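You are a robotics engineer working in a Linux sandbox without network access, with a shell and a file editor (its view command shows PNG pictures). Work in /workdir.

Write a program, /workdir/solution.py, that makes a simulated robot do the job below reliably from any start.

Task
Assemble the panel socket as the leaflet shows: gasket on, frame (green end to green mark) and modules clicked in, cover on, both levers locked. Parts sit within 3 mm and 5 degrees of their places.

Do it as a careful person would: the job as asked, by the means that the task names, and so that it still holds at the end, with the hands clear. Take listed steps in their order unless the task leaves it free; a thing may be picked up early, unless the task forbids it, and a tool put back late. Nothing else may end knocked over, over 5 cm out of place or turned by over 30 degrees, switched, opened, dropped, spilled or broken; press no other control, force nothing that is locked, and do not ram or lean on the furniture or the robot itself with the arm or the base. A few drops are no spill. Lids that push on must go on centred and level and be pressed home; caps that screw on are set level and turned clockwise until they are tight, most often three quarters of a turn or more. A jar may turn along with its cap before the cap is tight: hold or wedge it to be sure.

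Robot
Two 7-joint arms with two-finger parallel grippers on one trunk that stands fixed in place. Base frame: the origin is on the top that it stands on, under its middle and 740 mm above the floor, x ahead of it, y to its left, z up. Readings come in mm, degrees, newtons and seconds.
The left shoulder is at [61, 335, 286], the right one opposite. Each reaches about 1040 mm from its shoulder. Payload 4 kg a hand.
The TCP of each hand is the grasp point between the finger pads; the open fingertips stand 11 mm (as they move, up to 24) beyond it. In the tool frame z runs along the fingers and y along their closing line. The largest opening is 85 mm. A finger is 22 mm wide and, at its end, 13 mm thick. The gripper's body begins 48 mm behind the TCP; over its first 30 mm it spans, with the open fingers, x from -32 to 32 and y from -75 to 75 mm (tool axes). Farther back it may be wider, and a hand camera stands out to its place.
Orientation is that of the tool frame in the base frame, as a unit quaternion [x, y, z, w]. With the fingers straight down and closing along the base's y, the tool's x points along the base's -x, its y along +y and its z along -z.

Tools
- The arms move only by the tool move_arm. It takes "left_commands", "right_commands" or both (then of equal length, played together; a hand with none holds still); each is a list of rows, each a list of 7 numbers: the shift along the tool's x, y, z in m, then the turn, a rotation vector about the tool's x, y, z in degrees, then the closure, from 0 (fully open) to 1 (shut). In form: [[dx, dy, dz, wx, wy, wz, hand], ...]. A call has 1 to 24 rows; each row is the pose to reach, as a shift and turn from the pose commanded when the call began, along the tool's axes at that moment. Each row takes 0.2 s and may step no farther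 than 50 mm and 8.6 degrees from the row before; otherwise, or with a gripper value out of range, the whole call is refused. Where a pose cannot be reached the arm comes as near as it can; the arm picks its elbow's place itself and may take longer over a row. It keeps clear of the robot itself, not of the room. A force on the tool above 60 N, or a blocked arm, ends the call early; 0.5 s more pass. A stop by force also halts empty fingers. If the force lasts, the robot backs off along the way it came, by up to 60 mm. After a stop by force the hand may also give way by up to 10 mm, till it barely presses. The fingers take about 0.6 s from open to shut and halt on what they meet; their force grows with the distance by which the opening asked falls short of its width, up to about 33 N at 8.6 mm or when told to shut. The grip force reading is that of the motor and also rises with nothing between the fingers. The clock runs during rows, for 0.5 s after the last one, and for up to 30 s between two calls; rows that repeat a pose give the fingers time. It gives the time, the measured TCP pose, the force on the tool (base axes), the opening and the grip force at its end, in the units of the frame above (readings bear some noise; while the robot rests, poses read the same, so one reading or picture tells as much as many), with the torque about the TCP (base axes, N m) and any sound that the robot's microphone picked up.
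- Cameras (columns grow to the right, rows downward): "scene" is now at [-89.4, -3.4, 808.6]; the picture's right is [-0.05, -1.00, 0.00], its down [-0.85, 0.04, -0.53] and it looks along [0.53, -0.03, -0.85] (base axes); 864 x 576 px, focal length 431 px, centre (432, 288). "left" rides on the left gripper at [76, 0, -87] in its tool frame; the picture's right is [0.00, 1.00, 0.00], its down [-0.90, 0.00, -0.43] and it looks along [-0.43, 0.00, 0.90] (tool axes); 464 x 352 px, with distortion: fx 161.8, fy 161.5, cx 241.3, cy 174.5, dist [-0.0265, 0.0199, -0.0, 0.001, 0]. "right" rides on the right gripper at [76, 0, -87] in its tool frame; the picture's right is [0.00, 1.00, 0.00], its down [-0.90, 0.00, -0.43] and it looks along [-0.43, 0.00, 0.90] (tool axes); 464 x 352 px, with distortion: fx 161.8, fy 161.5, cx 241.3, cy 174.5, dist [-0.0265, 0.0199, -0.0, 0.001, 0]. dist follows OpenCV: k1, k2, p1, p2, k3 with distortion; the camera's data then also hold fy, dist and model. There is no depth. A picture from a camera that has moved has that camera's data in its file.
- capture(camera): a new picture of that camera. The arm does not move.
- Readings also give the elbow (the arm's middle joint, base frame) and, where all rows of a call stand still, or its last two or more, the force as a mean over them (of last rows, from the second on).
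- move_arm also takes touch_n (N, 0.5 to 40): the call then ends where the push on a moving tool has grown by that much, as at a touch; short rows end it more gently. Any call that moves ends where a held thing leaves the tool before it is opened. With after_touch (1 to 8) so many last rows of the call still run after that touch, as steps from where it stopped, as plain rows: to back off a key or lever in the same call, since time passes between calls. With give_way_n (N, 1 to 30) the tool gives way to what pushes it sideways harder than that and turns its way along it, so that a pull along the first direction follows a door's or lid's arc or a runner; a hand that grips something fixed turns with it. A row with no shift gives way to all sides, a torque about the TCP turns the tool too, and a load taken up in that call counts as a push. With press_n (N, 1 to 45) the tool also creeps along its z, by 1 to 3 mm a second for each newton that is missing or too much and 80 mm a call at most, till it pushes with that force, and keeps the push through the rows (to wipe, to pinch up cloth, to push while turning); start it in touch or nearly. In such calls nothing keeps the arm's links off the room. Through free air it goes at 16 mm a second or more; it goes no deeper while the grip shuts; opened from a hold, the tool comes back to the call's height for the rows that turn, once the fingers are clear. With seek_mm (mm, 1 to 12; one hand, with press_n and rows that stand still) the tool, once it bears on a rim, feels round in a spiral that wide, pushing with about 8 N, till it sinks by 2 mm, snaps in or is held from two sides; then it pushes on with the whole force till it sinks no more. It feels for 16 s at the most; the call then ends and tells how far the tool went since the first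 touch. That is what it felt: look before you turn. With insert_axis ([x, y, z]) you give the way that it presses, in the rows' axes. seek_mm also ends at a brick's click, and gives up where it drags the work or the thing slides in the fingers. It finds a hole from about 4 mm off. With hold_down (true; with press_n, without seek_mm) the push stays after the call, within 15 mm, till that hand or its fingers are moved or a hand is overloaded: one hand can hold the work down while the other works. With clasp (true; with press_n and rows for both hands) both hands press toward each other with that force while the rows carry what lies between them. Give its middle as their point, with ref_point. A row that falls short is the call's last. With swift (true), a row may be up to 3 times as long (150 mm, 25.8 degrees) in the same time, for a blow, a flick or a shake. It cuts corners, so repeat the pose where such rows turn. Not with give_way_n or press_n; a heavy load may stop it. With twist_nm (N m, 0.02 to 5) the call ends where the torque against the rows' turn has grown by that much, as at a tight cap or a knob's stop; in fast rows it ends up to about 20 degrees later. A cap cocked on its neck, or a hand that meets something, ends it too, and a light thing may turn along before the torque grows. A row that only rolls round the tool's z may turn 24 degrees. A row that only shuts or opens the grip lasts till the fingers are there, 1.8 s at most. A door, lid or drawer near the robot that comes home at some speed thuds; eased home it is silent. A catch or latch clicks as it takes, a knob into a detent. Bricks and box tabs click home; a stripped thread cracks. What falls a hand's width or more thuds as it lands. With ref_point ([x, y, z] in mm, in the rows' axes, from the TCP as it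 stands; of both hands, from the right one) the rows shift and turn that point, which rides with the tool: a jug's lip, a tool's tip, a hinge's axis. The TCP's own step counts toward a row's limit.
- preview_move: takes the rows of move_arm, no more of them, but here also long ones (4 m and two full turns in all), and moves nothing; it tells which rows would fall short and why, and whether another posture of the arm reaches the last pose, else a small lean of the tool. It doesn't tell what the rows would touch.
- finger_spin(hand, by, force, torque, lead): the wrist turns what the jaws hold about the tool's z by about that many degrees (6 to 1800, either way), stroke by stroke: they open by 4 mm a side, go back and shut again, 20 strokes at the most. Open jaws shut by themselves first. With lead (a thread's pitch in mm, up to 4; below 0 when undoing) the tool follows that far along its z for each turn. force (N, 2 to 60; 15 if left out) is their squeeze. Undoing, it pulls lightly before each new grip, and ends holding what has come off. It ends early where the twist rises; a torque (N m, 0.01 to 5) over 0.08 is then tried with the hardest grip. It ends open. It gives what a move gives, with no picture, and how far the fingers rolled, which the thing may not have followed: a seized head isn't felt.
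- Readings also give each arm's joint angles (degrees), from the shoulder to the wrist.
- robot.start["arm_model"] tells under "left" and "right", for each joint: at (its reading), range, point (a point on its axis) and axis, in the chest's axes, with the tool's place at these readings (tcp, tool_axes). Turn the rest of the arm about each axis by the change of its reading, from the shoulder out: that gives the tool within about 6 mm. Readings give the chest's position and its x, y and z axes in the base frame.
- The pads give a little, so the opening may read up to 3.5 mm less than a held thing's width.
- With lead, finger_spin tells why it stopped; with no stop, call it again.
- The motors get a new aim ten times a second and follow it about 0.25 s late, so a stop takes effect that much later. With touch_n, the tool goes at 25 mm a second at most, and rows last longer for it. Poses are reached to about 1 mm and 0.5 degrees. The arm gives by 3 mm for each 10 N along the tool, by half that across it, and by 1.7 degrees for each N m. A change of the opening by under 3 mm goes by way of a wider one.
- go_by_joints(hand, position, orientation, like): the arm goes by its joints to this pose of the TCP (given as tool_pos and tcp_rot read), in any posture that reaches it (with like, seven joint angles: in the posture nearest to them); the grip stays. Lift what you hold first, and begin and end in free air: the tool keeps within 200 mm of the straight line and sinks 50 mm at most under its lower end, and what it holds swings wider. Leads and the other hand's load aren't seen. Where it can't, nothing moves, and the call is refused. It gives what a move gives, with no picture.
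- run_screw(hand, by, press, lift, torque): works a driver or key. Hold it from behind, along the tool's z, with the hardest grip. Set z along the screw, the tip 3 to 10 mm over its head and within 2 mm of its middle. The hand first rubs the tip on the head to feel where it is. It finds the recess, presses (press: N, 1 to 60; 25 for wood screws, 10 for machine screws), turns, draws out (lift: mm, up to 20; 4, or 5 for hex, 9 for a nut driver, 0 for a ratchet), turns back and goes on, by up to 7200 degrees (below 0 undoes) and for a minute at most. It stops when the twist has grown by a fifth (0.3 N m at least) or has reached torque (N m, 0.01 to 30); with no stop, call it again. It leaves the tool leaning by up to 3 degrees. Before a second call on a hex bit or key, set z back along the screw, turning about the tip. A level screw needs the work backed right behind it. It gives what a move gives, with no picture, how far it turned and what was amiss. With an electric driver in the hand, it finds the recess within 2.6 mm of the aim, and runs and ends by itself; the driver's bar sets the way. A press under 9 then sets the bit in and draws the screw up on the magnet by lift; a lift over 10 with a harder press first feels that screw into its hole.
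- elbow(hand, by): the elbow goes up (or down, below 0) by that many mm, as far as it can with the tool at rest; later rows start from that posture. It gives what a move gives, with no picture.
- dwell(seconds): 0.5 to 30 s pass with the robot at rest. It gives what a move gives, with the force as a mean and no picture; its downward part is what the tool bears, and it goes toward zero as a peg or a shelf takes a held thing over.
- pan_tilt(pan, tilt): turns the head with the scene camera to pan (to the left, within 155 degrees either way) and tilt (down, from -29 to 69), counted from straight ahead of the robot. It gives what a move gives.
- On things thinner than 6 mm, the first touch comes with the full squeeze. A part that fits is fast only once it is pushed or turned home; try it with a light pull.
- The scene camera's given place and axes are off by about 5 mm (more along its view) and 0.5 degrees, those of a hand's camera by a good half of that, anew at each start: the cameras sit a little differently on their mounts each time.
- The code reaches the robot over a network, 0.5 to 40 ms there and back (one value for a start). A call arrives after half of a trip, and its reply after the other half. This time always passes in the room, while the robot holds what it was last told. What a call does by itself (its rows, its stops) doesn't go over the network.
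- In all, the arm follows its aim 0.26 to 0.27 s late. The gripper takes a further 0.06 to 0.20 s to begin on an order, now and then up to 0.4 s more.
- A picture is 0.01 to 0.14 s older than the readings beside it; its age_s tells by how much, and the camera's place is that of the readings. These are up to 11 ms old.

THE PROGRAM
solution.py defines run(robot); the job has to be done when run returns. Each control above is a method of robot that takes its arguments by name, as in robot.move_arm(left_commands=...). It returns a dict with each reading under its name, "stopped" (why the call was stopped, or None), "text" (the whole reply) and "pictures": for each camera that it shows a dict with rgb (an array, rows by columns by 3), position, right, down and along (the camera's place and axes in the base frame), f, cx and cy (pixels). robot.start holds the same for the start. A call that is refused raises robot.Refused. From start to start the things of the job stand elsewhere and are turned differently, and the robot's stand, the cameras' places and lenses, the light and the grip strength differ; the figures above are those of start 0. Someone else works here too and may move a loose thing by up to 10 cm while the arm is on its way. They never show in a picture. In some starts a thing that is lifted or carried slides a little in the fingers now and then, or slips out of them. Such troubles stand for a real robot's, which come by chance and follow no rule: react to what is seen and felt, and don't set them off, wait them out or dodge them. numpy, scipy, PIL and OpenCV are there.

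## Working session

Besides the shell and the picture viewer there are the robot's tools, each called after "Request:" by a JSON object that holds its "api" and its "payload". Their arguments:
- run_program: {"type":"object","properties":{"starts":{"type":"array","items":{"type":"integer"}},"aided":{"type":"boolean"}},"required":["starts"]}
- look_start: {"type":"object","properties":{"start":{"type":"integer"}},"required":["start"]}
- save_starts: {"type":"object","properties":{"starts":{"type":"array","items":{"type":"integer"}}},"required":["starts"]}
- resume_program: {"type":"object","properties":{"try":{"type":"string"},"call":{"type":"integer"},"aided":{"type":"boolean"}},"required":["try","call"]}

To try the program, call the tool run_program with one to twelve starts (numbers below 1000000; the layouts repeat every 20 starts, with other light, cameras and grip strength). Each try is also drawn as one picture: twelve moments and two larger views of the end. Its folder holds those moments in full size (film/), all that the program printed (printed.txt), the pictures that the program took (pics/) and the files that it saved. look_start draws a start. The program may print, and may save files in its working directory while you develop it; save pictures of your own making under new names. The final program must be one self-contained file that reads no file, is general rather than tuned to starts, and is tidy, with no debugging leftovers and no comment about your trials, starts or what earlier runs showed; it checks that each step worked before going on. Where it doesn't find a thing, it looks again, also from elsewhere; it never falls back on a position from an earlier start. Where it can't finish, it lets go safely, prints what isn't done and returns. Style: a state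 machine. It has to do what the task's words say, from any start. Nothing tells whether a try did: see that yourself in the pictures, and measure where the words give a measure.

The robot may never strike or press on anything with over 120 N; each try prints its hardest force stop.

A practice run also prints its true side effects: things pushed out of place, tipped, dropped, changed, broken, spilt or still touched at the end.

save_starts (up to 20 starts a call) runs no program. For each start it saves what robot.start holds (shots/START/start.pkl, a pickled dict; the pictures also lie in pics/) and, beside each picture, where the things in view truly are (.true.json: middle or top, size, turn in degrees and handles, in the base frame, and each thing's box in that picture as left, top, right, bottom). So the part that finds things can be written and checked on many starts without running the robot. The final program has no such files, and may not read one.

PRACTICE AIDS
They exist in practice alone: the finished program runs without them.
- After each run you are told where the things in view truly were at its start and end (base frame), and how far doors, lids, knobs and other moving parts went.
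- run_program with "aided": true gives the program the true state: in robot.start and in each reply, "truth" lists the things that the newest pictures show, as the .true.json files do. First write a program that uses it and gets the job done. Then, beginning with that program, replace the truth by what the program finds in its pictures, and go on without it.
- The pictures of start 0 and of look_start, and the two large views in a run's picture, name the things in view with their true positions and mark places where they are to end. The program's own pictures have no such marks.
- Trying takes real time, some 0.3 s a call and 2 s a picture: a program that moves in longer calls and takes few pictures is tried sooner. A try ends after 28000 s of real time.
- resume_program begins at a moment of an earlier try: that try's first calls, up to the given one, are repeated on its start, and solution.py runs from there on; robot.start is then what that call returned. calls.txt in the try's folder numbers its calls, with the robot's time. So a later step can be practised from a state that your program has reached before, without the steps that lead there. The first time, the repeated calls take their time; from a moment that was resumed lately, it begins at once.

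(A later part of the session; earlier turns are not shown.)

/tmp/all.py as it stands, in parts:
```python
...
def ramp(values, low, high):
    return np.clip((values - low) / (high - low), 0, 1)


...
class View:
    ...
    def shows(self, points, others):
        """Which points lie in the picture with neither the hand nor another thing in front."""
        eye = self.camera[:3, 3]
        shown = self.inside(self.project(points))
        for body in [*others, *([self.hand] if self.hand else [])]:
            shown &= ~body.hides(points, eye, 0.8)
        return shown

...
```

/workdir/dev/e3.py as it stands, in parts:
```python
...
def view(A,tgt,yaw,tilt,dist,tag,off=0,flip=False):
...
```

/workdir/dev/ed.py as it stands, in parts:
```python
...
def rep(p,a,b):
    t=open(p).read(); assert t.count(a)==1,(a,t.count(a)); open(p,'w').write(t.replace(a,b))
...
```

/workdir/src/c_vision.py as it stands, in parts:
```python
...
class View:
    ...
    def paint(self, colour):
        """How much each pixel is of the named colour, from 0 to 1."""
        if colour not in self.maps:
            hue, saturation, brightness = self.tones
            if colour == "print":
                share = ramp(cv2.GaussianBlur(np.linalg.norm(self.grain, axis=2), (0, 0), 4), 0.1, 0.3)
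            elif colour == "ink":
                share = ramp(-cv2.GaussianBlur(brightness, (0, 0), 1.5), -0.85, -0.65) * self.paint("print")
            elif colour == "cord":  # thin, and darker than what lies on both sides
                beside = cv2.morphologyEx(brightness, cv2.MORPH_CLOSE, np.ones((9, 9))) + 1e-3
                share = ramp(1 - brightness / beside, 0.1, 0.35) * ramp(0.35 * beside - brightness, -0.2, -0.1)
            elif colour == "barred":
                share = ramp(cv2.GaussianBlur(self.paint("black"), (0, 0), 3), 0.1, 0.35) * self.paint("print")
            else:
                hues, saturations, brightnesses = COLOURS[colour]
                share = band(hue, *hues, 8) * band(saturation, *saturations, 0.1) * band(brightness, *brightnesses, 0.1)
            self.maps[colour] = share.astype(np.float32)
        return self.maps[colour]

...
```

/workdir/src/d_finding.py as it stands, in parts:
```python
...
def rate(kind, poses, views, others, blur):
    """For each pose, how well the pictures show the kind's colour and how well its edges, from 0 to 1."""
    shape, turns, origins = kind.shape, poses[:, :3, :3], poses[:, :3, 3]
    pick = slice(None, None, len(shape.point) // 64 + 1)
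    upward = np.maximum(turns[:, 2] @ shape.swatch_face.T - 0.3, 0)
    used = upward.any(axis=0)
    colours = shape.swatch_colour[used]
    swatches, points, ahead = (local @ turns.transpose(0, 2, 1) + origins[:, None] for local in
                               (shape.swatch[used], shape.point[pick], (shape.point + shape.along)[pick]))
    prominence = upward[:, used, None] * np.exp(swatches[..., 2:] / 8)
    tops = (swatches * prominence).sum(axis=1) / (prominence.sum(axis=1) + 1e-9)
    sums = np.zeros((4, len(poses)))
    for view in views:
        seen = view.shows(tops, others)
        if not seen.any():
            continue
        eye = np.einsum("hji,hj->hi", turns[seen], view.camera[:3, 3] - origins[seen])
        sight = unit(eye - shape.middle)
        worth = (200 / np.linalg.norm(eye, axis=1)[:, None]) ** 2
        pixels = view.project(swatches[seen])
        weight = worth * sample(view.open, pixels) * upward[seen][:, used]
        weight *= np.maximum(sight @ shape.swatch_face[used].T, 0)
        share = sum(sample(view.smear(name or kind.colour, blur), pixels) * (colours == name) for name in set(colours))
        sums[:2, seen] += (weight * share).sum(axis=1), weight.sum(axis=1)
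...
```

```bash
cd /workdir; cat src/g_planning.py
```

```text
# ======================================================================== planning grasps

LEANS = range(-60, 61, 15)
PAD = np.array([(x, 0, -z) for x in np.arange(-10, 11, 2) for z in np.arange(0.5, 30)], float)
PAD_CELL_AREA = 2.0
RELEASE_MARGIN = 8.0
HOVER = 26.0
MOST_PLANS = 16
GASKET_DEPTHS = (3, 4.5, 7)


@dataclass(eq=False)
class Step:
    """A part's place. The heights are those of its underside over that place."""
    kind: Kind
    seat: np.ndarray
    clear: float  # where it is clear of all that is fitted before it
    entry: float  # where it meets the rim that guides it
    release: float  # where it is let go
    depths: tuple  # how far the fingers may reach down its sides
    top: float = 0.0  # where it is pressed home, if it is

    def seats(self):
        return [self.seat] if self.kind is FRAME_KIND else [self.seat, self.seat @ turn(180 * Z)]

    def guides(self, pose):
        """Tells whether a part at this pose has entered its guide."""
        x, y, z = apply(inverse(self.seat), pose[:3, 3])
        return np.hypot(x, y) < 3 and z < self.entry - 3 and min(angle_between(seat, pose) for seat in self.seats()) < 8


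def steps_for(socket, module_kinds):
    """The leaflet's steps, up to the levers."""
    modules = [Step(kind, socket @ shift(x, 0, 67), 42, 19, 12.5, (11, 15), top=34)
               for kind, x in zip(module_kinds, SLOT_X)]
    return [Step(GASKET_KIND, socket @ shift(0, 0, SHOULDER_Z), 30, 13, 3, GASKET_DEPTHS),
            Step(FRAME_KIND, socket @ shift(0, 0, 64), 28, 11, 0, (8, 12), top=FRAME_HEIGHT),
            *modules,
            Step(COVER_KIND, socket @ shift(0, 0, 67), 46, 8, 0, (25, 29), top=COVER_HEIGHT)]


@dataclass
class Grasp:
    tool: np.ndarray  # in the part's frame
    width: float
    least_width: float  # what the width may come to if the part turns
    depth: float
    cost: float


@dataclass
class Pick:
    """How a grasp takes a part from where it lies."""
    opening: float
    slide: np.ndarray  # the shift that frees the part before it is lifted
    cost: float


@dataclass
class Plan:
    arm: Arm
    grasp: Grasp
    pick: Pick
    goal: np.ndarray  # the part's pose when it is let go
    cost: float

    def way_in(self, part):
        """The tool's poses over the part and at it."""
        tool = part.pose @ self.grasp.tool
        return [tool @ shift(0, 0, -self.grasp.depth - HOVER), tool]


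def clear_of_pins(shape, tool, width):
    return not shape.pins or Body(np.array(shape.pins), np.eye(4)).gap(Body(gripper_solids(width), tool)) > 1


def grasps_on(part, depths, rough):
    """All grasps from above on two opposite sides of a part, with enough of the pads on it.

    Rough ones take a long part near its end, or a module askew or by two corners. The part may turn in
    them, so they only serve to move it.
    """
    shape = part.kind.shape
    level = np.argmax(abs(part.pose[2, :3]))
    down, height = -np.sign(part.pose[2, level]) * np.eye(3)[level], shape.span[level]
    for normal in np.delete(np.eye(3), level, axis=0):
        across, length = normal @ shape.span, abs(np.cross(normal, down)) @ shape.span
        diagonal = np.degrees(np.arctan2(length, across))
        twists = (0, -min(diagonal, 27), min(diagonal, 27)) if rough and part.kind.is_module else (0,)
        spans = [*part.kind.grip_span * np.linspace(-1, 1, 5), *((-0.42, 0.42, -0.31, 0.31) if rough and length > 60 else ())]
        for twist, side in itertools.product(twists, (1, -1)) if across < 60 else ():
            closing = apply(turn(twist * down), side * normal)
            top = shift(shape.middle - down * height / 2)
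            top[:3, :3] = np.column_stack([np.cross(closing, down), closing, down])
            width = abs(closing) @ shape.span
            face, worth = (8, 2) if abs(twist) == diagonal else (length, 1)
            for depth, lean in itertools.product({min(depth, part.body.lowest() + height - 1.5) for depth in depths}, LEANS):
                tips = shift(0, 0, depth - 11 * abs(np.sin(np.radians(lean)))) @ turn(lean * Y)
                pad = apply(tips, PAD)
                pad = pad[(pad[:, 2] > 0) & (pad[:, 2] < height)]
                for offset in length * np.array(spans) if len(pad) else ():
                    sideways = offset - pad[:, 0].mean()
                    area = worth * PAD_CELL_AREA * np.sum(abs(pad[:, 0] + sideways) < face / 2)
                    cost = abs(lean) / 30 + 2.5 * abs(offset) / length + max(0, 2 - area / 80) + 2 * bool(twist)
                    tool = top @ shift(sideways * X) @ tips @ shift(0, 0, -fingertip_reach(width))
                    if area > (40 if part.kind is GASKET_KIND else 70) and clear_of_pins(shape, tool, width):
                        yield Grasp(tool, width, min(across, length) if twist else across, depth, cost)


def tightness(gap):
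    """The cost of passing this close to something."""
    return max(0, 4 - gap) / 3 + max(0, 1 - gap) * 2


def pick_with(grasp, part, bodies):
    """The opening and the way out for a grasp, or None where the neighbours leave no room for it."""
    tool = part.pose @ grasp.tool
    closed = Body(gripper_solids(grasp.width), tool)
    gaps = [closed.gap(body) for body in bodies]
    if min(gaps) < 0 or Body(gripper_solids(grasp.least_width), tool).lowest() < 0.5:
        return None
    bodies = [ROBOT] + [body for body, gap in zip(bodies, gaps) if min(gap, part.body.gap(body)) < 45]

    def room_round(width, pose):
        hand = Body(gripper_solids(width), pose)
        return min(hand.gap(body) for body in bodies)

    def way_in(margin):
        backs = np.linspace(0, grasp.depth + HOVER, 4)
        return min(room_round(grasp.width + 2 * margin, tool @ shift(0, 0, -back)) for back in backs)

    def way_out(slide):
        for share in (0.5, 1) if slide.any() else ():
            moved = Body(part.body.solids, shift(share * slide + 2 * Z) @ part.pose)
            if any(moved.gap(body) < min(0, part.body.gap(body)) for body in bodies):
                return -np.inf
        lifts = [shift(slide + height * Z) for height in (6, 14, 24, 36, 50)]
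        return min(min(room_round(grasp.width, lift @ tool),
                       *(Body(part.body.solids, lift @ part.pose).gap(body) + 1 - min(0, part.body.gap(body))
                         for body in bodies)) for lift in lifts)

    cost, margin = min((tightness(way_in(margin)) + (8 - margin) / 6, margin) for margin in (8, 5.5, 3.5))
    slides = [np.zeros(3)] + [apply(turn(yaw * Z), reach * X) for reach in (8, 16, 26) for yaw in range(0, 360, 45)]
    best = (np.inf, None)
    for slide in slides if cost < 4.5 else ():
        if np.linalg.norm(slide) / 16 < best[0]:
            best = min(best, (np.linalg.norm(slide) / 16 + tightness(way_out(slide)), slide), key=lambda way: way[0])
    return Pick(grasp.width + 2 * margin, best[1], cost + best[0]) if best[0] < 6 else None


def holdable(goals, tool):
    """The goals (cost, pose) at which a tool with this pose in the part's frame has its fingers level and downward."""
    return [(cost, goal) for cost, goal in goals if goal[2] @ tool[:, 2] < -0.45 and abs(goal[2] @ tool[:, 1]) < 0.15]


def plans_for(part, cell, grasps, goals):
    """The best ways to bring a part to one of the goals (cost, pose)."""
    bodies, options, plans = cell.bodies(part), [], []
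    for grasp in grasps:
        tool, fitting = part.pose @ grasp.tool, holdable(goals, grasp.tool)
        for arm in cell.arms if fitting and cell.forearm_room(tool) > 5 else ():
            if arm.strain(tool) < 1:
                cost = grasp.cost + cell.effort(arm, tool)
                options.append((cost + min(extra for extra, _ in fitting), cost, grasp, arm, fitting))
    for least, cost, grasp, arm, fitting in sorted(options, key=lambda option: option[0]):
        if sum(plan.cost < least + 1 for plan in plans) >= MOST_PLANS:
            break
        pick = pick_with(grasp, part, bodies)
        ends = sorted(((extra + arm.strain(goal @ grasp.tool) ** 2, goal) for extra, goal in (fitting if pick else ())
                       if arm.strain(shift(0, 0, 40) @ goal @ grasp.tool) < 1), key=lambda end: end[0])
        clear = (Plan(arm, grasp, pick, goal, cost + extra + pick.cost) for extra, goal in ends[:16]
                 if all(cell.room(goal @ grasp.tool, grasp.width + margin, bodies) > 0.5 for margin in (0, RELEASE_MARGIN)))
        plans += itertools.islice(clear, 2)
    return sorted(plans, key=lambda plan: plan.cost)


def fitting_plans(part, step, cell):
    """The ways to bring an upright part straight to its place."""
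    goals = [(0, shift(0, 0, step.release) @ seat) for seat in step.seats()]
    return plans_for(part, cell, grasps_on(part, step.depths, rough=False) if part.pose[2, 2] > 0.7 else [], goals)


def free_spots(part, cell, socket):
    """Spots of bare table on the leaflet's side of the socket, as (cost, place)."""
    bodies, reach = cell.bodies(part), part.kind.shape.size
    spots = []
    for x, y in itertools.product(range(-300, 301, 25), range(0, 226, 25)):
        place = socket.pose @ shift(x, y, 0)
        room = min(Body(np.array([box(reach, reach, (0, 120))]), place).gap(body) for body in bodies)
        ease = min(arm.strain(shift(0, 0, 50) @ place @ turn(yaw * Z) @ DOWN) for arm in cell.arms for yaw in (0, 120, 240))
        shut_in = max(0, 110 - Body(np.array([box(1, 1, 1)]), place).gap(cell.leaflet.body)) / 50
        used = sum(np.linalg.norm(place[:2, 3] - spot[:2]) < 60 for spot in cell.spots)
        spots.append((max(0, 60 - room) / 15 + np.hypot(x, y) / 400 + 2 * ease ** 2 + shut_in + used / 2, place[:3, 3]))
    best = []
    for cost, place in sorted(spots, key=lambda spot: spot[0]):
        if all(np.linalg.norm(place - other) > 70 for _, other in best):
            best.append((cost, place))
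    return best[:4]


def turns_left(kind, up):
    """How many quarter turns a part needs that has this axis of its own upward."""
    x, y, z = np.round(up)
    if kind is GASKET_KIND:
        return 2 * abs(x) + abs(y)
    return 1 - z + (0 if kind.is_module else abs(y))


def turning_cost(part, cell, bodies):
    """How hard it is to take a part with the leaning grasp that gives it its next quarter turn."""
    shape, up = part.kind.shape, part.pose[2, :3]
    costs = [4.0]
    for side, flip in itertools.product([X, Y, Z, -X, -Y, -Z], (1, -1)):
        closing, ahead = flip * np.cross(up, side), -unit(up + side)
        if 1 < abs(closing) @ shape.span < 60 and turns_left(part.kind, side) < turns_left(part.kind, up):
            tool = shift(shape.middle - 20 * ahead + up * (abs(up) @ shape.span) / 2)
            tool[:3, :3] = np.column_stack([np.cross(closing, ahead), closing, ahead])
            strain = min(arm.strain(part.pose @ tool) for arm in cell.arms)
            costs += [2 * strain ** 2] if strain < 0.95 and cell.room(part.pose @ tool, 60, bodies) > 5 else []
    return min(costs)


def standings(part, cell, socket):
    """Poses (cost, pose) at which a part can be set down: the more upright, or the easier to turn on, the better."""
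    bodies, goals = cell.bodies(part), []
    rests = [resting(part.kind.shape, rotvec) for rotvec in (0 * X, 180 * X, 90 * X, -90 * X, 90 * Y, -90 * Y)]
    for (cost, place), rest, yaw in itertools.product(free_spots(part, cell, socket), rests, range(0, 360, 45)):
        stood, turns = Thing(part.kind, flat(*place, yaw) @ rest), turns_left(part.kind, rest[2, :3])
        goals.append((cost + (10 * turns + turning_cost(stood, cell, bodies) if turns else 0), stood.pose))
    return goals


def moving_plans(part, cell, socket):
    """The ways to bring a part to a free spot."""
    depths = GASKET_DEPTHS if part.kind is GASKET_KIND else (10, 15, 22, 30)
    return plans_for(part, cell, grasps_on(part, depths, rough=True), standings(part, cell, socket))
```

```bash
cd /workdir; sed -n 1,300p src/h_assembly.py
```

```text
# ======================================================================== the state machine

FAINT, SURE, PLAIN = 0.12, 0.36, 0.5  # ratings: worth a look, enough from near by, enough from afar
SPOTTED = 0.045
TABLE_RADIUS = 480.0
MOST_TROUBLES, MOST_BUMPS, MOST_MOVES, MOST_SEARCHES = 30, 3, 10, 6
OVER_SPOT = 25.0
IN_HAND = np.array([2, 0.7, 0.5, 0.7, 2, 0.7])


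class State(Enum):
    UNFOLD = auto()     # both arms out of the head camera's way
    LOCATE = auto()     # find the socket
    LEAFLET = auto()    # find the leaflet, the one tall thing on the table
    CALIBRATE = auto()  # fit the hand cameras' mounts on the socket, and read its marks
    SURVEY = auto()     # find all else that is on the table
    CHOOSE = auto()     # take up the next step
    SEARCH = auto()     # look anew for a missing part
    LOOK = auto()       # measure the part from near by
    ORIENT = auto()     # tell its top from its other faces
    APPROACH = auto()   # plan a grasp and go to it
    GRASP = auto()
    INSERT = auto()
    PRESS = auto()
    CHECK = auto()
    SET_DOWN = auto()   # put the part on a free spot, to take it again
    LOCK = auto()
    RECOVER = auto()
    FINISH = auto()


class Assembly:
    """Each state is the method of its name, which gives the next state or raises Trouble."""

    def __init__(self, robot):
        self.robot = robot
        self.cell = Cell(robot)
        self.socket = None
        self.steps = None  # those that are left
        self.open_levers = {"lever at the green end": 0, "lever at the plain end": 180}
        self.part = self.plan = None
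        self.missing = None  # the kind of part that is searched for
        self.last_seen = {}  # by kind, where a missing part was
        self.searches = Counter()  # by kind, how often it was searched for in vain
        self.views = []  # the latest pictures of the part
        self.after_grasp = self.after_trouble = State.UNFOLD
        self.troubles = self.moves = self.presses = 0

    @property
    def arm(self):
        return self.cell.arm

    @property
    def step(self):
        return self.steps[0]

    def run(self):
        state = State.UNFOLD
        while state:
            try:
                state = getattr(self, state.name.lower())()
            except (Trouble, self.robot.Refused) as trouble:
                print(f"{state.name.lower()}: {trouble}")
                self.troubles += 1
                if state is not State.RECOVER:
                    self.after_trouble = state if state.value < State.CHOOSE.value else State.CHOOSE
                state = State.RECOVER if self.troubles < MOST_TROUBLES + 4 else None
        undone = ["all parts"] if self.steps is None else [step.kind.name for step in self.steps]
        undone += self.open_levers
        print("Not done: " + ", ".join(undone) if undone else "The socket is assembled.")

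    # -------------------------------------------------------------------- getting to know the table

    def unfold(self):
        for arm in self.cell.arms:
            arm.travel([at_height(arm.aim, max(arm.home[2, 3], arm.aim[2, 3]))], FULL_OPENING)
        for arm in sorted(self.cell.arms, key=lambda arm: -arm.sign * arm.pose[1, 3]):
            arm.unfold()
        return State.LOCATE

    def locate(self):
        cell = self.cell
        for pan in (0, 45, -45):
            self.robot.pan_tilt(pan=pan, tilt=55)
            self.arm.rest()
            scene = View(self.robot.capture(camera="scene")["pictures"]["scene"])
            for place in blobs(SOCKET_KIND, np.eye(4), [scene], [], 400 * X, 500, 3):
                views = cell.look(place, 410, (-70,)) + cell.look(place, 410, (70,))
                for socket in find(SOCKET_KIND, views, [], place, 130):
                    if fit_shape(SOCKET, socket.pose, views, LEVEL).support > 0.35:
                        self.socket, self.views = socket, [scene, *views]
                        return State.LEAFLET
        raise Trouble("the socket isn't found")

    def leaflet(self):
        leaflet = find_leaflet(self.views, self.socket)
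        for x in (-170, 170):
            self.views += self.cell.look(apply(leaflet.pose, (x, -20 * self.troubles, 0)) * [1, 1, 0], 410)
        leaflet = find_leaflet(self.views, self.socket)
        if leaflet.rating < 0.25:
            raise Trouble("the leaflet isn't found")
        self.cell.things, self.cell.leaflet, self.cell.floor = [self.socket, leaflet], leaflet, TALLEST_PART
        return State.CALIBRATE

    def calibrate(self):
        socket, views = self.socket, []
        for arm in sorted(self.cell.arms, key=lambda arm: arm is not self.arm):
            headings = sorted(yaw_of(socket.pose) + np.arange(0, 360, 90),
                              key=lambda heading: abs(arm.winding(flat(*socket.middle, heading) @ DOWN)))
            for choice, side in ((1, -55), (0, -45), (0, 45), (2, 55)):
                views += self.cell.look(socket.pose[:3, 3] + 50 * Z, 150, (side,), [headings[choice]], [arm])
            fits = []
            for yaw in (0, 180):
                arm.mount = NOMINAL_MOUNT
                fit = fit_shape(SOCKET, socket.pose @ turn(yaw * Z), views, LEVEL, reaches=FROM_COARSE, calibrate=arm)
                fits.append((fit, arm.mount))
            fit, arm.mount = max(fits, key=lambda pair: pair[0].support)
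            socket.pose = fit.pose
            if fit.support < 0.65:
                raise Trouble(f"the {arm.side} camera doesn't show the socket well")
        kinds = [marked_kind(socket, x, views) for x in SLOT_X]
        if None in kinds:
            raise Trouble("the colour marks can't be read")
        self.steps = steps_for(socket.pose, kinds)
        return State.SURVEY

    def overview(self, attempt):
        """Pictures of the whole table round the socket, taken from other places at each attempt."""
        aside = apply(turn(137 * attempt * Z), 70 * X) if attempt else 0
        places = [apply(self.socket.pose, (x, y, 0)) + aside for x in (-280, 0, 280) for y in (-30, 170)]
        headings = yaw_of(self.socket.pose) + np.array([-90, 90])
        return [view for place in sorted(places, key=lambda place: -self.arm.sign * place[1])
                for view in self.cell.look(place, 290, headings=headings)]

    def from_near(self, thing, radius, pictures):
        """The thing as pictures from near by show it within that radius, or None."""
        self.views = self.cell.look_round(thing, count=pictures)
        found = find(thing.kind, self.views, self.cell.bodies(thing), thing.middle, radius, 4, [thing.pose])
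        return found[0] if found and found[0].rating > SURE else None

    def survey(self):
        cell, views = self.cell, self.overview(self.troubles)
        cell.things = [self.socket, cell.leaflet]
        wanted = [BOARD_KIND, STAND_KIND] + [step.kind for step in self.steps]
        for kind in (BOARD_KIND, STAND_KIND, FRAME_KIND, COVER_KIND, GASKET_KIND, *MODULE_KINDS):
            count = wanted.count(kind)
            found = find(kind, views, cell.bodies(), apply(self.socket.pose, 60 * Y), TABLE_RADIUS, 4 * count)
            for thing in [thing for thing in found if thing.rating > FAINT][:count + 2]:
                if kind.loose and (thing.rating < PLAIN or abs(thing.pose[2, 2]) < 0.7):
                    thing = self.from_near(thing, 60, 2)
                cell.things += [thing] if thing else []
                if sum(known.kind is kind for known in cell.things) == count:
                    break
        cell.floor = 0
        return State.CHOOSE

    # -------------------------------------------------------------------- finding a part

    def loose_parts(self):
        return [thing for thing in self.cell.things if thing.kind.loose and not thing.fitted]

    def choose(self):
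        """A part that is missing may be in the way, so it is searched for before its turn as well."""
        if not self.steps:
            return State.LOCK if self.open_levers else State.FINISH
        parts = [part for part in self.loose_parts() if part.kind is self.step.kind]
        for kind in Counter(step.kind for step in self.steps) - Counter(part.kind for part in self.loose_parts()):
            if self.searches[kind] < (MOST_SEARCHES if kind is self.step.kind and not parts else 2):
                self.missing = kind
                return State.SEARCH
        if not parts or self.moves > MOST_MOVES:
            return State.FINISH
        self.part = max(parts, key=lambda part: part.rating + self.step.guides(part.pose))
        return State.LOOK

    def search(self):
        """Looks round the place where the part was last, and every other time over the whole table."""
        cell, kind, attempt = self.cell, self.missing, self.searches[self.missing]
        self.searches[kind] += 1
        cell.floor = TALLEST_FALLEN_PART
        if attempt % 2:
            middle, radius = apply(self.socket.pose, 60 * Y), TABLE_RADIUS
            self.views = self.overview(attempt)
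        else:
            middle, radius = self.last_seen.get(kind, self.socket.middle) * [1, 1, 0] + 40 * Z, 170 + 20 * attempt
            self.views = cell.look_from_all_sides(middle, 250 + 15 * attempt, 12 * attempt)
        cell.floor, self.part = 0, None
        self.follow_neighbours()
        guesses = tumbled_guesses(kind, self.views, cell.bodies(), middle, radius, 10)
        for candidate in find(kind, self.views, cell.bodies(), middle, radius, 8, guesses)[:3]:
            self.part = self.from_near(candidate, 40, 3) if candidate.rating > FAINT / 2 else None
            if self.part:
                cell.things.append(self.part)
                del self.searches[kind]
                return State.ORIENT if kind is self.step.kind else State.CHOOSE
        raise Trouble(f"the {kind.name} isn't found")

    def look(self):
        """A part that has been moved is looked at once more, from over its new place."""
        part = self.part
        for _ in range(2):
            found = self.from_near(part, 120, 2)
            if not found:
                self.cell.things.remove(part)
                self.last_seen[part.kind] = part.middle
                raise Trouble(f"the {part.kind.name} is no longer where it was")
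            moved = np.linalg.norm(found.middle - part.middle) > 20
            part.pose, part.rating = found.pose, found.rating
            if not moved:
                break
        return State.ORIENT

    def orient(self):
        part = self.part
        self.follow_neighbours()
        if part.kind is GASKET_KIND:
            part.pose = max(turned_over(part, 180), key=lambda way: way[2, 2])
        elif part.kind is COVER_KIND:
            self.find_opening(part)
        else:
            self.find_top(part)
        if part.kind is FRAME_KIND:
            self.find_green_end(part)
        return State.APPROACH

    def follow_neighbours(self):
        """Notes where the other loose parts in the latest pictures are now."""
        for thing in self.loose_parts():
            others = self.cell.bodies(thing)
            views = [view for view in self.views if view.shows(apply(thing.pose, thing.kind.shape.swatch), others).mean() > 0.7]
            if thing is not self.part and len(views) > 1:
                if fit_thing(thing.kind, thing.pose, views, others, FREE / 20).rating < FAINT:
                    found = find(thing.kind, self.views, others, thing.middle, 130, 4, [thing.pose])
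                    if found and found[0].rating > SURE:
                        thing.pose = found[0].pose

    def find_green_end(self, frame):
        """Turns the frame's pose so that its green end is at +x."""
        others = self.cell.bodies(frame)
        ways = [frame.pose, frame.pose @ turn(180 * Z)]
        for way in [None, *ways]:
            self.views += [] if way is None else self.cell.look_at_face(frame, way[:3, 0])
            greens = [green_at(pose, self.views, others) for pose in ways]
            if max(greens) > 0.04 + 2 * min(greens):
                frame.pose = ways[np.argmax(greens)]
                return
        raise Trouble("the frame's green end doesn't show")

    def find_top(self, part):
        """Turns the part's pose so that its top is the face with the holes."""
        others = self.cell.bodies(part)
        ways = sorted(turned_over(part, 90 if part.kind.is_module else 180), key=lambda way: -way[2, 2])
        spots = []
        for way in ways:
            if way[2, 2] > -0.7 and holes_on(Thing(part.kind, way), self.views, others) is None:
                self.views += self.cell.look_at_face(part, way[:3, 2])
            spots.append(holes_on(Thing(part.kind, way), self.views, others))
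            if way[2, 2] > 0.7 and (spots[-1] or 0) > SPOTTED:
                break
        way = ways[np.argmax([1.3 * SPOTTED if value is None else value for value in spots])]
        part.pose = fit_thing(part.kind, way, self.views, others, LEVEL).pose

    def find_opening(self, cover):
        """Turns the cover's pose so that its open side is below."""
        others, ways = self.cell.bodies(cover), turned_over(cover, 180)
        for way in ways if abs(cover.pose[2, 2]) < 0.7 else ():
            self.views += self.cell.look_at_face(cover, way[:3, 2])
        cover.pose = best_of(fit_thing(cover.kind, way, self.views, others, LEVEL) for way in ways).pose

    # -------------------------------------------------------------------- taking it

    def approach(self):
        cell, part, step = self.cell, self.part, self.step
        due = part.kind is step.kind
        if due and step.guides(part.pose) and self.presses < 2:
            self.presses += 1
            self.arm.heard_snap = False
            return State.PRESS if step.top else State.CHECK
        if due and self.take_up(fitting_plans(part, step, cell), step.clear - step.release):
            self.after_grasp = State.INSERT
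            return State.GRASP
        self.moves += 1
        if self.moves < MOST_MOVES and self.take_up(moving_plans(part, cell, self.socket), OVER_SPOT):
            self.after_grasp = State.SET_DOWN
            return State.GRASP
        neighbours = [thing for thing in self.loose_parts() if thing is not part and thing.body.gap(part.body) < 60]
        if self.moves < MOST_MOVES and neighbours and due:
            self.part = min(neighbours, key=lambda thing: thing.body.gap(part.body))
            return State.LOOK
        raise Trouble(f"there is no way to take the {part.kind.name}")

    def take_up(self, plans, height):
        """Brings a hand over the part for the first plan that has a way on, to that height over its goal."""
        for self.plan in plans[:MOST_PLANS]:
            arm, grasp = self.plan.arm, self.plan.grasp
            over, tool = self.plan.way_in(self.part)
            goal = self.plan.goal @ grasp.tool
            way_on = self.cell.when_lifted(self.part, arm, tool, grasp.width).route(shift(0, 0, height) @ goal, 0)
```

```bash
cd /workdir; sed -n 301,530p src/h_assembly.py
```

```text
            if way_on:
                self.cell.use(arm)
                if self.cell.go(over, self.plan.pick.opening, [tool, *way_on[::len(way_on) // 9 + 1], goal]):
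                    return True
        return False

    def grasp(self):
        cell, arm, part, plan = self.cell, self.arm, self.part, self.plan
        view, others = arm.picture(), cell.bodies(part)
        if view.shows(apply(part.pose, part.kind.shape.swatch), others).mean() > 0.3:
            fit = fit_shape(part.kind.shape, part.pose, [view], LEVEL, others)
            if fit.support < 0.3 or np.linalg.norm(Thing(part.kind, fit.pose).middle - part.middle) > 6:
                raise Trouble(f"the {part.kind.name} isn't under the hand")
            leans = angle_between(part.pose, levelled(part.kind.shape, part.pose)) > 1
            part.pose = fit_shape(part.kind.shape, fit.pose, [view, *self.views], FREE / 8 if leans else LEVEL, others).pose
        tool = plan.way_in(part)[-1]
        cell.tried.append(tool)
        if not arm.move(tool, step=5, hold=1, touch_n=10) and distance(arm.pose, tool) > 2.5:
            raise Trouble("the fingers met something beside the part")
        arm.settle(tool, 0.9)
        miss = (inverse(arm.pose) @ tool)[:3, 3] * [1, 0, 1]
        arm.move(opening=0)
        if not self.holds():
            raise Trouble(f"the fingers didn't close on the {part.kind.name}")
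        cell.things.remove(part)
        cell.held = Thing(part.kind, shift(miss) @ inverse(plan.grasp.tool))
        freed = shift(plan.pick.slide + 2 * Z) @ arm.aim
        if not arm.move(shift(2 * Z) @ arm.aim, freed, shift(LIFT * Z) @ freed, step=10, touch_n=20):
            if self.holds():
                arm.move(tool, step=5, touch_n=10)
                self.let_go()
            raise Trouble(f"the {part.kind.name} didn't come free")
        self.inspect()
        return self.after_grasp

    def holds(self):
        return self.plan.grasp.least_width - 5 < self.arm.width < self.plan.grasp.width + 2.5

    def inspect(self):
        """Measures how the part sits in the fingers, where it may have slid."""
        view, held = self.arm.picture(), self.cell.held
        if not self.holds():
            raise Trouble(f"the {held.kind.name} has left the fingers")
        tips = fingertip_reach(self.arm.width) * Z

        def fit_from(sag, tilt):
            pose = shift(0, 0, -sag) @ view.tool @ turn_about(tips, tilt * Y) @ held.pose
            return fit_shape(held.kind.shape, pose, [view], IN_HAND, axes=view.tool[:3, :3])

        fit = fit_from(0, 0)
        if not held.kind.is_module:  # too little of a module shows between the fingers to tell how far it hangs out
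            sags = np.arange(0, max(self.plan.grasp.depth - 4, 7), 3)
            slid = max((fit_from(sag, tilt) for sag in sags for tilt in (0, -8, 8)), key=lambda fit: fit.support)
            fit = slid if slid.support > fit.support + 0.12 else fit
        if fit.support > 0.35:
            held.pose = inverse(view.tool) @ fit.pose

    # -------------------------------------------------------------------- putting it

    def tool_for(self, pose, height=0.0):
        """The tool's pose that brings the held part this high over a pose."""
        return shift(0, 0, height) @ pose @ inverse(self.cell.held.pose)

    def height_over(self, pose):
        return (self.arm.pose @ self.cell.held.pose)[2, 3] - pose[2, 3]

    def carry(self, pose, height):
        if not self.cell.go(self.tool_for(pose, height), 0):
            raise Trouble(f"there is no way on with the {self.cell.held.kind.name}")

    def let_go(self):
        """Opens the fingers a little and draws them back; the part stays where it is."""
        cell, arm = self.cell, self.arm
        self.part = Thing(cell.held.kind, arm.pose @ cell.held.pose)
        arm.move(opening=self.plan.grasp.width + RELEASE_MARGIN)
        cell.things.append(self.part)
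        cell.held = None
        arm.move(arm.aim @ shift(0, 0, -self.plan.grasp.depth - 20), step=10)

    def lower(self, seat, height):
        """Lowers the held part to that height over its seat, or till it bears on something."""
        for _ in range(4):
            rest = self.height_over(seat) - height
            if rest < 0.8 or self.arm.force[2] > 6:
                return
            if not self.arm.move(shift(0, 0, -max(rest, 1.5)) @ self.arm.aim, step=1.5, hold=2, touch_n=10):
                return

    def insert(self):
        arm, step = self.arm, self.step
        seat = shift(0, 0, -step.release) @ self.plan.goal
        self.carry(seat, step.clear)
        arm.heard_snap = False
        for _ in range(2):
            self.inspect()
            if arm.move(self.tool_for(seat, step.clear), self.tool_for(seat, step.entry + 3), step=5, touch_n=10):
                arm.settle(self.tool_for(seat, step.entry + 2.5))
                self.lower(seat, step.release)
            if self.holds() and self.height_over(seat) > step.release + 2.5:
                arm.seek(12)
            if self.holds() and self.height_over(seat) < step.release + 2.5:
                self.let_go()
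                return State.PRESS if step.top else State.CHECK
            arm.move(shift(0, 0, step.clear - self.height_over(seat)) @ arm.aim, step=10)
        raise Trouble(f"the {step.kind.name} doesn't go in")

    def press(self):
        """With shut fingers. A part that stands higher than it would in its guide is not pushed."""
        cell, step = self.cell, self.step
        clicked = self.arm.heard_snap
        level = step.seat[2, 3] + step.top + fingertip_reach(0)
        over = cell.reach([(0, arm, at_height(step.seat, level + step.entry + 9) @ turn(yaw * Z) @ DOWN)
                           for arm in cell.arms for yaw in range(0, 360, 90)], 0)
        if over is None:
            raise Trouble(f"the {step.kind.name} can't be reached to be pressed")
        arm = self.arm
        arm.heard_snap, home = clicked, False
        arm.settle(over, 1)
        if arm.move(shift(0, 0, level + step.entry - 6 - arm.pose[2, 3]) @ arm.aim, step=2.5, hold=2, touch_n=4):
            for depth in (6, 10, 13):
                arm.move(at_height(arm.aim, level - depth), step=2.5, hold=2, touch_n=25)
                home = arm.pose[2, 3] < level + 1.5 and arm.force[2] > 5
                if arm.force[2] > 25 or home and (arm.heard_snap or step.kind is COVER_KIND):
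                    break
        arm.move(at_height(arm.aim, over[2, 3]))
        if not home:
            raise Trouble(f"the {step.kind.name} doesn't go home")
        return self.done(step.seat) if step.kind.is_module and arm.heard_snap else State.CHECK

    def check(self):
        part, step = self.part, self.step
        part.pose = min(step.seats(), key=lambda seat: angle_between(seat, part.pose))
        views, others = self.cell.look_round(part, 150), self.cell.bodies(part)
        fit = fit_shape(part.kind.shape, part.pose, views, FREE / 8, [body for body in others if body.gap(part.body) > -1])
        if fit.support < 0.35 or distance(fit.pose, part.pose) > 2.5 or angle_between(fit.pose, part.pose) > 4:
            raise Trouble(f"the {part.kind.name} doesn't sit in its place")
        return self.done(part.pose)

    def done(self, seat):
        self.part.pose, self.part.fitted = seat, True
        self.steps.pop(0)
        self.presses = self.moves = 0
        self.cell.spots.clear()
        return State.CHOOSE

    def set_down(self):
        arm, goal = self.arm, self.plan.goal
        self.carry(goal, OVER_SPOT)
        self.inspect()
        arm.move(self.tool_for(goal, OVER_SPOT), self.tool_for(goal, 5), step=5, touch_n=10)
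        arm.move(shift(0, 0, -12) @ arm.aim, step=1, touch_n=4)
        self.let_go()
        self.cell.spots.append(self.part.middle)
        return State.LOOK if self.part.kind is self.step.kind else State.CHOOSE

    # -------------------------------------------------------------------- the levers

    def lock(self):
        """Takes a lever's bar by its ends and swings it up to its stop."""
        cell = self.cell
        name, yaw = next(iter(self.open_levers.items()))
        end = self.socket.pose @ turn(yaw * Z)
        grips = [apply(end @ shift(5, 0, fingertip_reach(LEVER_WIDTH) - 7) @ turn_about(LEVER_PIVOT, -angle * Y), OPEN_BAR)
                 for angle in np.linspace(0, LEVER_SWING + 3, 10)]
        over = cell.reach([(0, arm, flat(*grips[0] + 85 * Z, yaw_of(end) + half) @ DOWN)
                           for arm in cell.arms for half in (0, 180)], 80)
        if over is None:
            raise Trouble(f"the {name} can't be reached")
        arm = self.arm
        arc = [shift(grip - over[:3, 3]) @ over for grip in grips]
        if not arm.move(arc[0], step=5, hold=1, touch_n=10):
            raise Trouble(f"the fingers met something beside the {name}")
        arm.move(opening=0)
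        if abs(arm.width - LEVER_WIDTH) < 4:
            arm.move(*arc[1:], step=2.5, hold=2, touch_n=35)
        arm.move(opening=76)
        arm.move(at_height(arm.aim, over[2, 3]))
        views = cell.look(apply(end, (55, 0, 80)), 160, fault=lambda eye: abs(apply(inverse(end), eye)[0] - 55) / 8)
        if not views or lever_reach(end, views[0]) > LOCKED_BAR[0] + BAR_RADIUS + 2:
            raise Trouble(f"the {name} isn't locked")
        del self.open_levers[name]
        return State.CHOOSE

    # -------------------------------------------------------------------- trouble, and the end

    def recover(self):
        """Frees the hand. A part that is still held is set down; one that has fallen is searched for."""
        cell, arm = self.cell, self.arm
        arm.rest()
        arm.aim = arm.pose
        if cell.held and not self.holds():
            self.last_seen[cell.held.kind], cell.held = arm.pose[:3, 3], None
        if cell.held:
            if self.after_grasp is State.INSERT and self.find_spot():
                self.after_grasp = State.SET_DOWN
                return State.SET_DOWN
            arm.move(shift(0, 0, -self.height_over(np.eye(4)) - 40) @ arm.aim, step=3, touch_n=5)
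            self.let_go()
        elif arm.opening == 0:
            arm.move(opening=min(arm.width + RELEASE_MARGIN, FULL_OPENING))
        arm.move(at_height(arm.aim, max(arm.aim[2, 3], TALLEST_FALLEN_PART + 30)), step=15)
        cell.park()
        hopeless = self.troubles >= MOST_TROUBLES or sum(arm.bumps for arm in cell.arms) >= MOST_BUMPS
        return State.FINISH if hopeless else self.after_trouble

    def find_spot(self):
        """Changes the plan so that the held part goes to a free spot. Tells whether there is one."""
        cell, arm = self.cell, self.arm
        part = Thing(cell.held.kind, arm.pose @ cell.held.pose)
        goals = holdable(standings(part, cell, self.socket), inverse(cell.held.pose))
        for _, goal in sorted(goals, key=lambda goal: goal[0] + cell.effort(arm, self.tool_for(goal[1]))):
            if arm.strain(self.tool_for(goal)) < 1 and cell.room(self.tool_for(goal, 5), arm.width, cell.bodies()) > 3:
                self.plan.goal = goal
                return True
        return False

    def finish(self):
        self.cell.park()


def run(robot):
    Assembly(robot).run()
```

```bash
cd /workdir/dev; cat bench.py; cat build.sh; cat ed.py; cat drop.py; ls; ls ../runs | tail -40
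```

```text
"""bench.py MODE [filter] : MODE = survey | look | search"""
from lg import *
import glob, itertools, os
from multiprocessing import Pool
NAME={'gasket':'gasket','cover':'cover','frame':'frame'}
def truths(ls,kind):
    w=kind.name.split()[0]; out=[]
    for l in ls:
        for t in l['truth']:
            if w in t['name'] and (w!='socket') and not any(np.linalg.norm(np.subtract(t['centre'],u['centre']))<3 for u in out): out.append(t)
    return out
def judge(th,T):
    if not T: return 99,'n/a'
    t=min(T,key=lambda t:np.linalg.norm(th.middle-t['centre'])); d=th.middle-t['centre']
    ax=lambda a:min(a%90,90-a%90)
    return np.linalg.norm(d),f"{th.rating:.2f} d{np.linalg.norm(d):.1f} t{s.tilt_of(th.pose):.0f}/{t.get('tilt')}"
def groups(L,tag):
    out=[]
    for k,g in itertools.groupby(L,key=lambda l:(l['tag'],l['snap']['floor'],l['snap']['part'],l['snap']['left'],len(l['snap']['things']))):
        if k[0]==tag: out.append(list(g))
    return out
def survey(run):
    L=logs(run); G=groups(L,'survey')[0]; V=[l['view'] for l in G]; T=things(G[0]); out=[]; t0=time.time()
    for kind in (s.BOARD_KIND,s.STAND_KIND,s.FRAME_KIND,s.COVER_KIND,s.GASKET_KIND,*s.MODULE_KINDS):
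        n=2 if kind.colour=='white' else 1
        F=s.find(kind,V,[s.ROBOT]+[t.body for t in T],s.apply(T[0].pose,60*s.Y),480,4*n); TT=truths(G,kind)
        for f in F[:n]:
            d,txt=judge(f,TT); bad=d>5 or f.rating<.3
            if bad or f.rating<.45: out.append(('!!' if bad else '')+kind.name[:3]+' '+txt)
        if len(F)<n: out.append('!!'+kind.name[:3]+' none')
        if len(F)>n and F[n].rating>.2: out.append(kind.name[:3]+' rival '+judge(F[n],TT)[1])
        T+=[f for f in F[:n] if f.rating>(.3 if kind.loose else .15)]
    return [f'{run} {time.time()-t0:.0f}s '+' | '.join(out)]
def look(run):
    L=logs(run); out=[]; ds=[]; seen=[]; t0=time.time()
    for G in groups(L,'look'):
        G=G[:2]; T=things(G[0]); i=G[0]['snap']['part']
        if i is None or len(G)<2 or os.environ.get('KIND','') not in T[i].kind.name: continue
        p=T[i]; TT=truths(G,p.kind)
        if any(k is p.kind and np.linalg.norm(m-p.middle)<2 for k,m in seen): continue
        seen.append((p.kind,p.middle))
        F=s.find(p.kind,[l['view'] for l in G],[s.ROBOT]+[t.body for t in T if t is not p],p.middle,float(os.environ.get('RAD',120)),int(os.environ.get('CNT',4)),[p.pose])
        d,txt=judge(F[0],TT) if F else (99,'none'); ds.append(d)
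        if d>3 or F[0].rating<.5: out.append(f"{run} {G[0]['calls']} {p.kind.name} {txt}")
    return out+[f'{run} n{len(ds)} med{np.median(ds):.2f} {time.time()-t0:.0f}s']
def lost_kind(G):
    T=things(G[0]); order=[s.GASKET_KIND,s.FRAME_KIND]+[{k.colour[0]:k for k in s.MODULE_KINDS}[x] for x in 'owbwpy']+[s.COVER_KIND]
    return order[9-G[0]['snap']['left']]
def search(run):
    L=logs(run); out=[]
    for G in groups(L,'search'):
        if G[0]['snap']['floor']<100 or os.environ.get('CALLS') and str(G[0]['calls']) not in os.environ['CALLS'].split(','): continue
        G=G[:6]; kind=lost_kind(G); T=things(G[0]); V=[l['view'] for l in G]; O=[s.ROBOT]+[t.body for t in T]
        if os.environ.get('KIND','') not in kind.name: continue
        TT=[t for t in truths(G,kind) if not any(x.kind is kind and np.linalg.norm(x.middle-t['centre'])<8 for x in T)]
        if not TT: continue
        wide=np.ptp([l['tool'][:2,3] for l in G],axis=0).max()>400
        mid,rad=(s.apply(T[0].pose,60*s.Y),480) if wide else (np.array(TT[-1]['centre'])+[40,-30,0],170)
        t0=time.time(); g=s.tumbled_guesses(kind,V,O,mid,rad,10); t1=time.time(); F=s.find(kind,V,O,mid,rad,8,g)
        J=[judge(f,TT) for f in F[:3]]; ok='  ' if J and J[0][0]<4 else ' ?' if any(j[0]<8 for j in J) else '!!'
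        out.append(f"{ok} {run[4:]} {G[0]['calls']} {'W' if wide else ' '} {kind.name[:6]} z{TT[-1]['centre'][2]:.0f} {t1-t0:.0f}+{time.time()-t1:.0f}s "+' | '.join(j[1] for j in J[:2]))
    return out
if __name__=='__main__':
    runs=[f.split('/')[-2] for f in sorted(glob.glob('/workdir/runs/0[2-9]*/log.pkl'))]
    import re
    runs=[r for r in runs if re.search(sys.argv[2],r)]
    def go(r):
        try: return globals()[sys.argv[1]](r+'/../'+r if 0 else r)
        except Exception as e:
            import traceback; return [r+' '+traceback.format_exc()[-300:]]
    with Pool(2,maxtasksperchild=1) as p:
        for o in p.imap(go,runs):
            for x in o: print(x,flush=True)
#!/bin/bash
cd /workdir; cat src/*.py "$@" > solution.py; python3 -m py_compile solution.py
def sub(p,a,b,new):
    t=open(p).read(); i=t.index(a); j=t.index(b,i); open(p,'w').write(t[:i]+new+t[j:])
def rep(p,a,b):
    t=open(p).read(); assert t.count(a)==1,(a,t.count(a)); open(p,'w').write(t.replace(a,b))
B,C,D,A,F,G,H,K=['/workdir/src/'+x for x in('b_shapes.py','c_vision.py','d_finding.py','e_arm.py','f_cell.py','g_planning.py','h_assembly.py')]+['/workdir/dev/hook.py']

# ---- deliberate drops
_carry = Assembly.carry
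def carry(self, pose, height):
    if not hasattr(Dev, 'rng'):
        Dev.rng = np.random.default_rng(int(abs(self.robot.start['pictures']['scene']['position'][0] * 1e4)) + SEED); Dev.dropped = set()
        Dev.first = Dev.rng.choice(FIRSTS)
    n = 9 - len(self.steps)
    if Dev.state != 'insert' or n in Dev.dropped or n < Dev.first or n in SKIP or Dev.rng.random() > (1 if n in (0, 1, 8) else MODULES): return _carry(self, pose, height)
    Dev.dropped.add(n); arm = self.arm
    path = self.cell.route(self.tool_for(pose, height), 0)
    if not path or not arm.can_follow(path): return _carry(self, pose, height)
    cut = int(Dev.rng.integers(1, len(path))); start = max(0, cut - 20)
    if start: arm.move(*path[:start])
    rows = path[start:cut + 1]; c = arm.commands(rows); k = arm.side + '_commands'
    for r in c[k][-2:]: r[6] = 1 - (arm.width + 10) / 85
    arm.read(self.robot.move_arm(**c)); arm.aim = rows[-1]
    say('DROP', self.cell.held.kind.name, cut, len(path), rel(arm.aim @ self.cell.held.pose)[:3, 3].round())
    arm.move(shift(0, 0, 40) @ arm.aim); arm.move(opening=0); self.troubles -= 1
    raise Trouble('dropped')
Assembly.carry = carry
SEED, FIRSTS, SKIP, MODULES = 0, [0, 0, 0, 1, 1, 2], (), 0.5
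ba.py
bench.py
both.sh
build.sh
c1.py
cal.pkl
cal0.py
cal1.py
dbg.py
drop.py
e1.py
e2.py
e3.py
e4.py
ed.py
hook.py
j1.py
lg.py
lib0.py
m2.py
mc.py
meas.py
off.py
ov.py
ov0.png
ov1.png
ov2.png
ov3.png
ov4.png
p1.py
recal.py
res.py
resume.py
sheet.py
show.py
src_v5a
src_v6a
src_v7a
src_v7b
src_v7c
src_v8a
t1.py
t10.py
t2.py
t3.py
t4.py
t5.py
t6.py
t7.py
t8.py
t9.py
tab.py
table.py
truth.py
u1.py
u10.py
u11.py
u12.py
u13.py
u14.py
u15.py
u16.py
u17.py
u18.py
u2.py
u3.py
u4.py
u5.py
u6.py
u7.py
u8.py
u9.py
v.png
v2.png
v3.png
ver.py
w1.py
w2.py
w3.py
w4.py
w5.py
w6.py
x1.py
x2.py
x3.py
x4.py
x5.py
y1.py
y2.py
y3.py
y4.py
y5.py
y6.py
z1.py
z2.py
z3.py
z4.py
z5.py
026_start23
026_start25
026_start26
026_start27
026_start29
026_start31
026_start32
026_start34
026_start37
026_start39
027_start40
027_start41
027_start46
027_start49
027_start51
027_start52
027_start57
027_start59
028_start42
028_start43
028_start44
028_start45
028_start47
028_start48
028_start50
028_start53
029_start102
029_start103
029_start109
029_start110
029_start54
029_start55
029_start56
029_start58
030_start60
030_start61
030_start62
030_start63
030_start64
030_start65
```

```bash
cd /workdir/dev; export OMP_NUM_THREADS=1; python3 - <<'E'
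from ed import *
rep(C,'ramp(0.35 * beside - brightness, -0.2, -0.1)','ramp(0.35 * beside - brightness, -0.27, -0.15)')
rep(D,'''    prominence = upward[:, used, None] * np.exp(swatches[..., 2:] / 8)
    tops = (swatches * prominence).sum(axis=1) / (prominence.sum(axis=1) + 1e-9)
''','''    tops, peaks = ((swatches * weight).sum(axis=1) / (weight.sum(axis=1) + 1e-9)
                   for weight in (upward[:, used, None], upward[:, used, None] * np.exp(swatches[..., 2:] / 8)))
''')
rep(D,'''        seen = view.shows(tops, others)
''','''        seen = view.shows(tops, others)
        seen[~seen] = view.shows(peaks[~seen], others)
''')
E
cat lg.py; bash build.sh; time CALLS=300,624,754,121,172,240,376,142,151,173,138 KIND=gasket timeout 570 python3 bench.py search '026_start29|028_start42|030'
```

```text
import sys; sys.path.insert(0,'/workdir/dev')
from t3 import *
KINDS=[s.SOCKET_KIND,s.LEAFLET_KIND,s.BOARD_KIND,s.STAND_KIND,s.FRAME_KIND,s.COVER_KIND,s.GASKET_KIND,*s.MODULE_KINDS]
def logs(run):
    L=load(run); last={l['side']:l['mount'] for l in L}
    for l in L: l['view']=mkview(l,last[l['side']] if l['tag'] in('calibrate','locate') else None)
    lf=[l['truth'] for l in L if any(t['name']=='leaflet' for t in l['truth'])][0]
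    for l in L:
        T=l['snap']['things']
        if len(T)>1:
            if run.startswith('021'): T[1]=(1,leaflet(lf).tolist(),.5,False)
            if l['side'] and hasattr(s,'LEAFLET_SHEET'): l['view'].ignore(s.apply(np.array(T[1][1]),s.LEAFLET_SHEET))
    return L
def things(l): return [s.Thing(KINDS[k],np.array(p),r,f) for k,p,r,f in l['snap']['things']]
def held(l):
    h=l['snap']['held']; return h and s.Thing(KINDS[h[0]],l['tool']@np.array(h[1]))
def at(L,a,b=None): return [l for l in L if a<=l['calls']<=(b or a)]
def crop(v,p,r):
    c=v.project(np.array(p,float)).astype(int); H,W=v.rgb.shape[:2]; c=np.clip(c,r,[W-r,H-r]); return (c[0]-r,c[1]-r,c[0]+r,c[1]+r)
def fmt(T): return f"{T[:3,3].round(1)} r{s.rotvec_between(np.eye(4),T).round(1)}"
import types
def cell_from(l,st):
    start=pickle.load(open(f'/workdir/shots/{st%20}/start.pkl','rb')); c=s.Cell(types.SimpleNamespace(start=start)); d=l['snap']
    c.things=things(l); c.floor=d['floor']; c.arm=c.arms[d['arm']]
    for a,(aim,mount,op) in zip(c.arms,d['arms']): a.aim,a.mount,a.opening,a.width=np.array(aim),np.array(mount),op,op; a.pose=a.aim
    return c
   start29 138   gasket z39 36+11s 0.70 d0.9 t158/22 | 0.09 d231.0 t95/22
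   start42 300   gasket z72 29+20s 0.52 d1.3 t147/33 | 0.01 d78.3 t0/33
   start42 624   gasket z71 32+14s 0.48 d0.7 t153/27 | 0.00 d110.1 t0/27
   start42 754   gasket z71 34+12s 0.40 d1.1 t153/27 | 0.00 d54.5 t0/27
 ? start60 121   gasket z41 40+24s 0.15 d7.8 t101/79 | 0.13 d35.3 t82/79
!! start60 172 W gasket z41 29+12s 0.58 d47.9 t100/79 | 0.15 d580.4 t147/79
   start60 240   gasket z41 25+21s 0.61 d0.6 t79/79 | 0.05 d18.1 t83/79
   start60 376   gasket z41 35+19s 0.54 d0.7 t79/79 | 0.09 d35.7 t97/79
   start61 142   gasket z65 27+20s 0.46 d1.3 t180/0 | 0.07 d77.0 t37/0
   start62 151   gasket z74 31+33s 0.45 d0.9 t166/13 | 0.01 d97.3 t4/13
   start64 173   gasket z34 26+9s 0.38 d0.4 t155/25 | 0.14 d223.7 t101/25
real	5m24.561s
user	6m52.648s
sys	3m6.320s
```

```bash
cd /workdir/dev; export OMP_NUM_THREADS=1; (time python3 bench.py survey '027|028|030'; time KIND=gasket python3 bench.py look '026|027|028|030') > /tmp/b1.txt 2>&1; cat /tmp/b1.txt
```

```text
Still running in the background as job /tmp/bash_jobs.1000/f7631167d414 (pid 3801).
```

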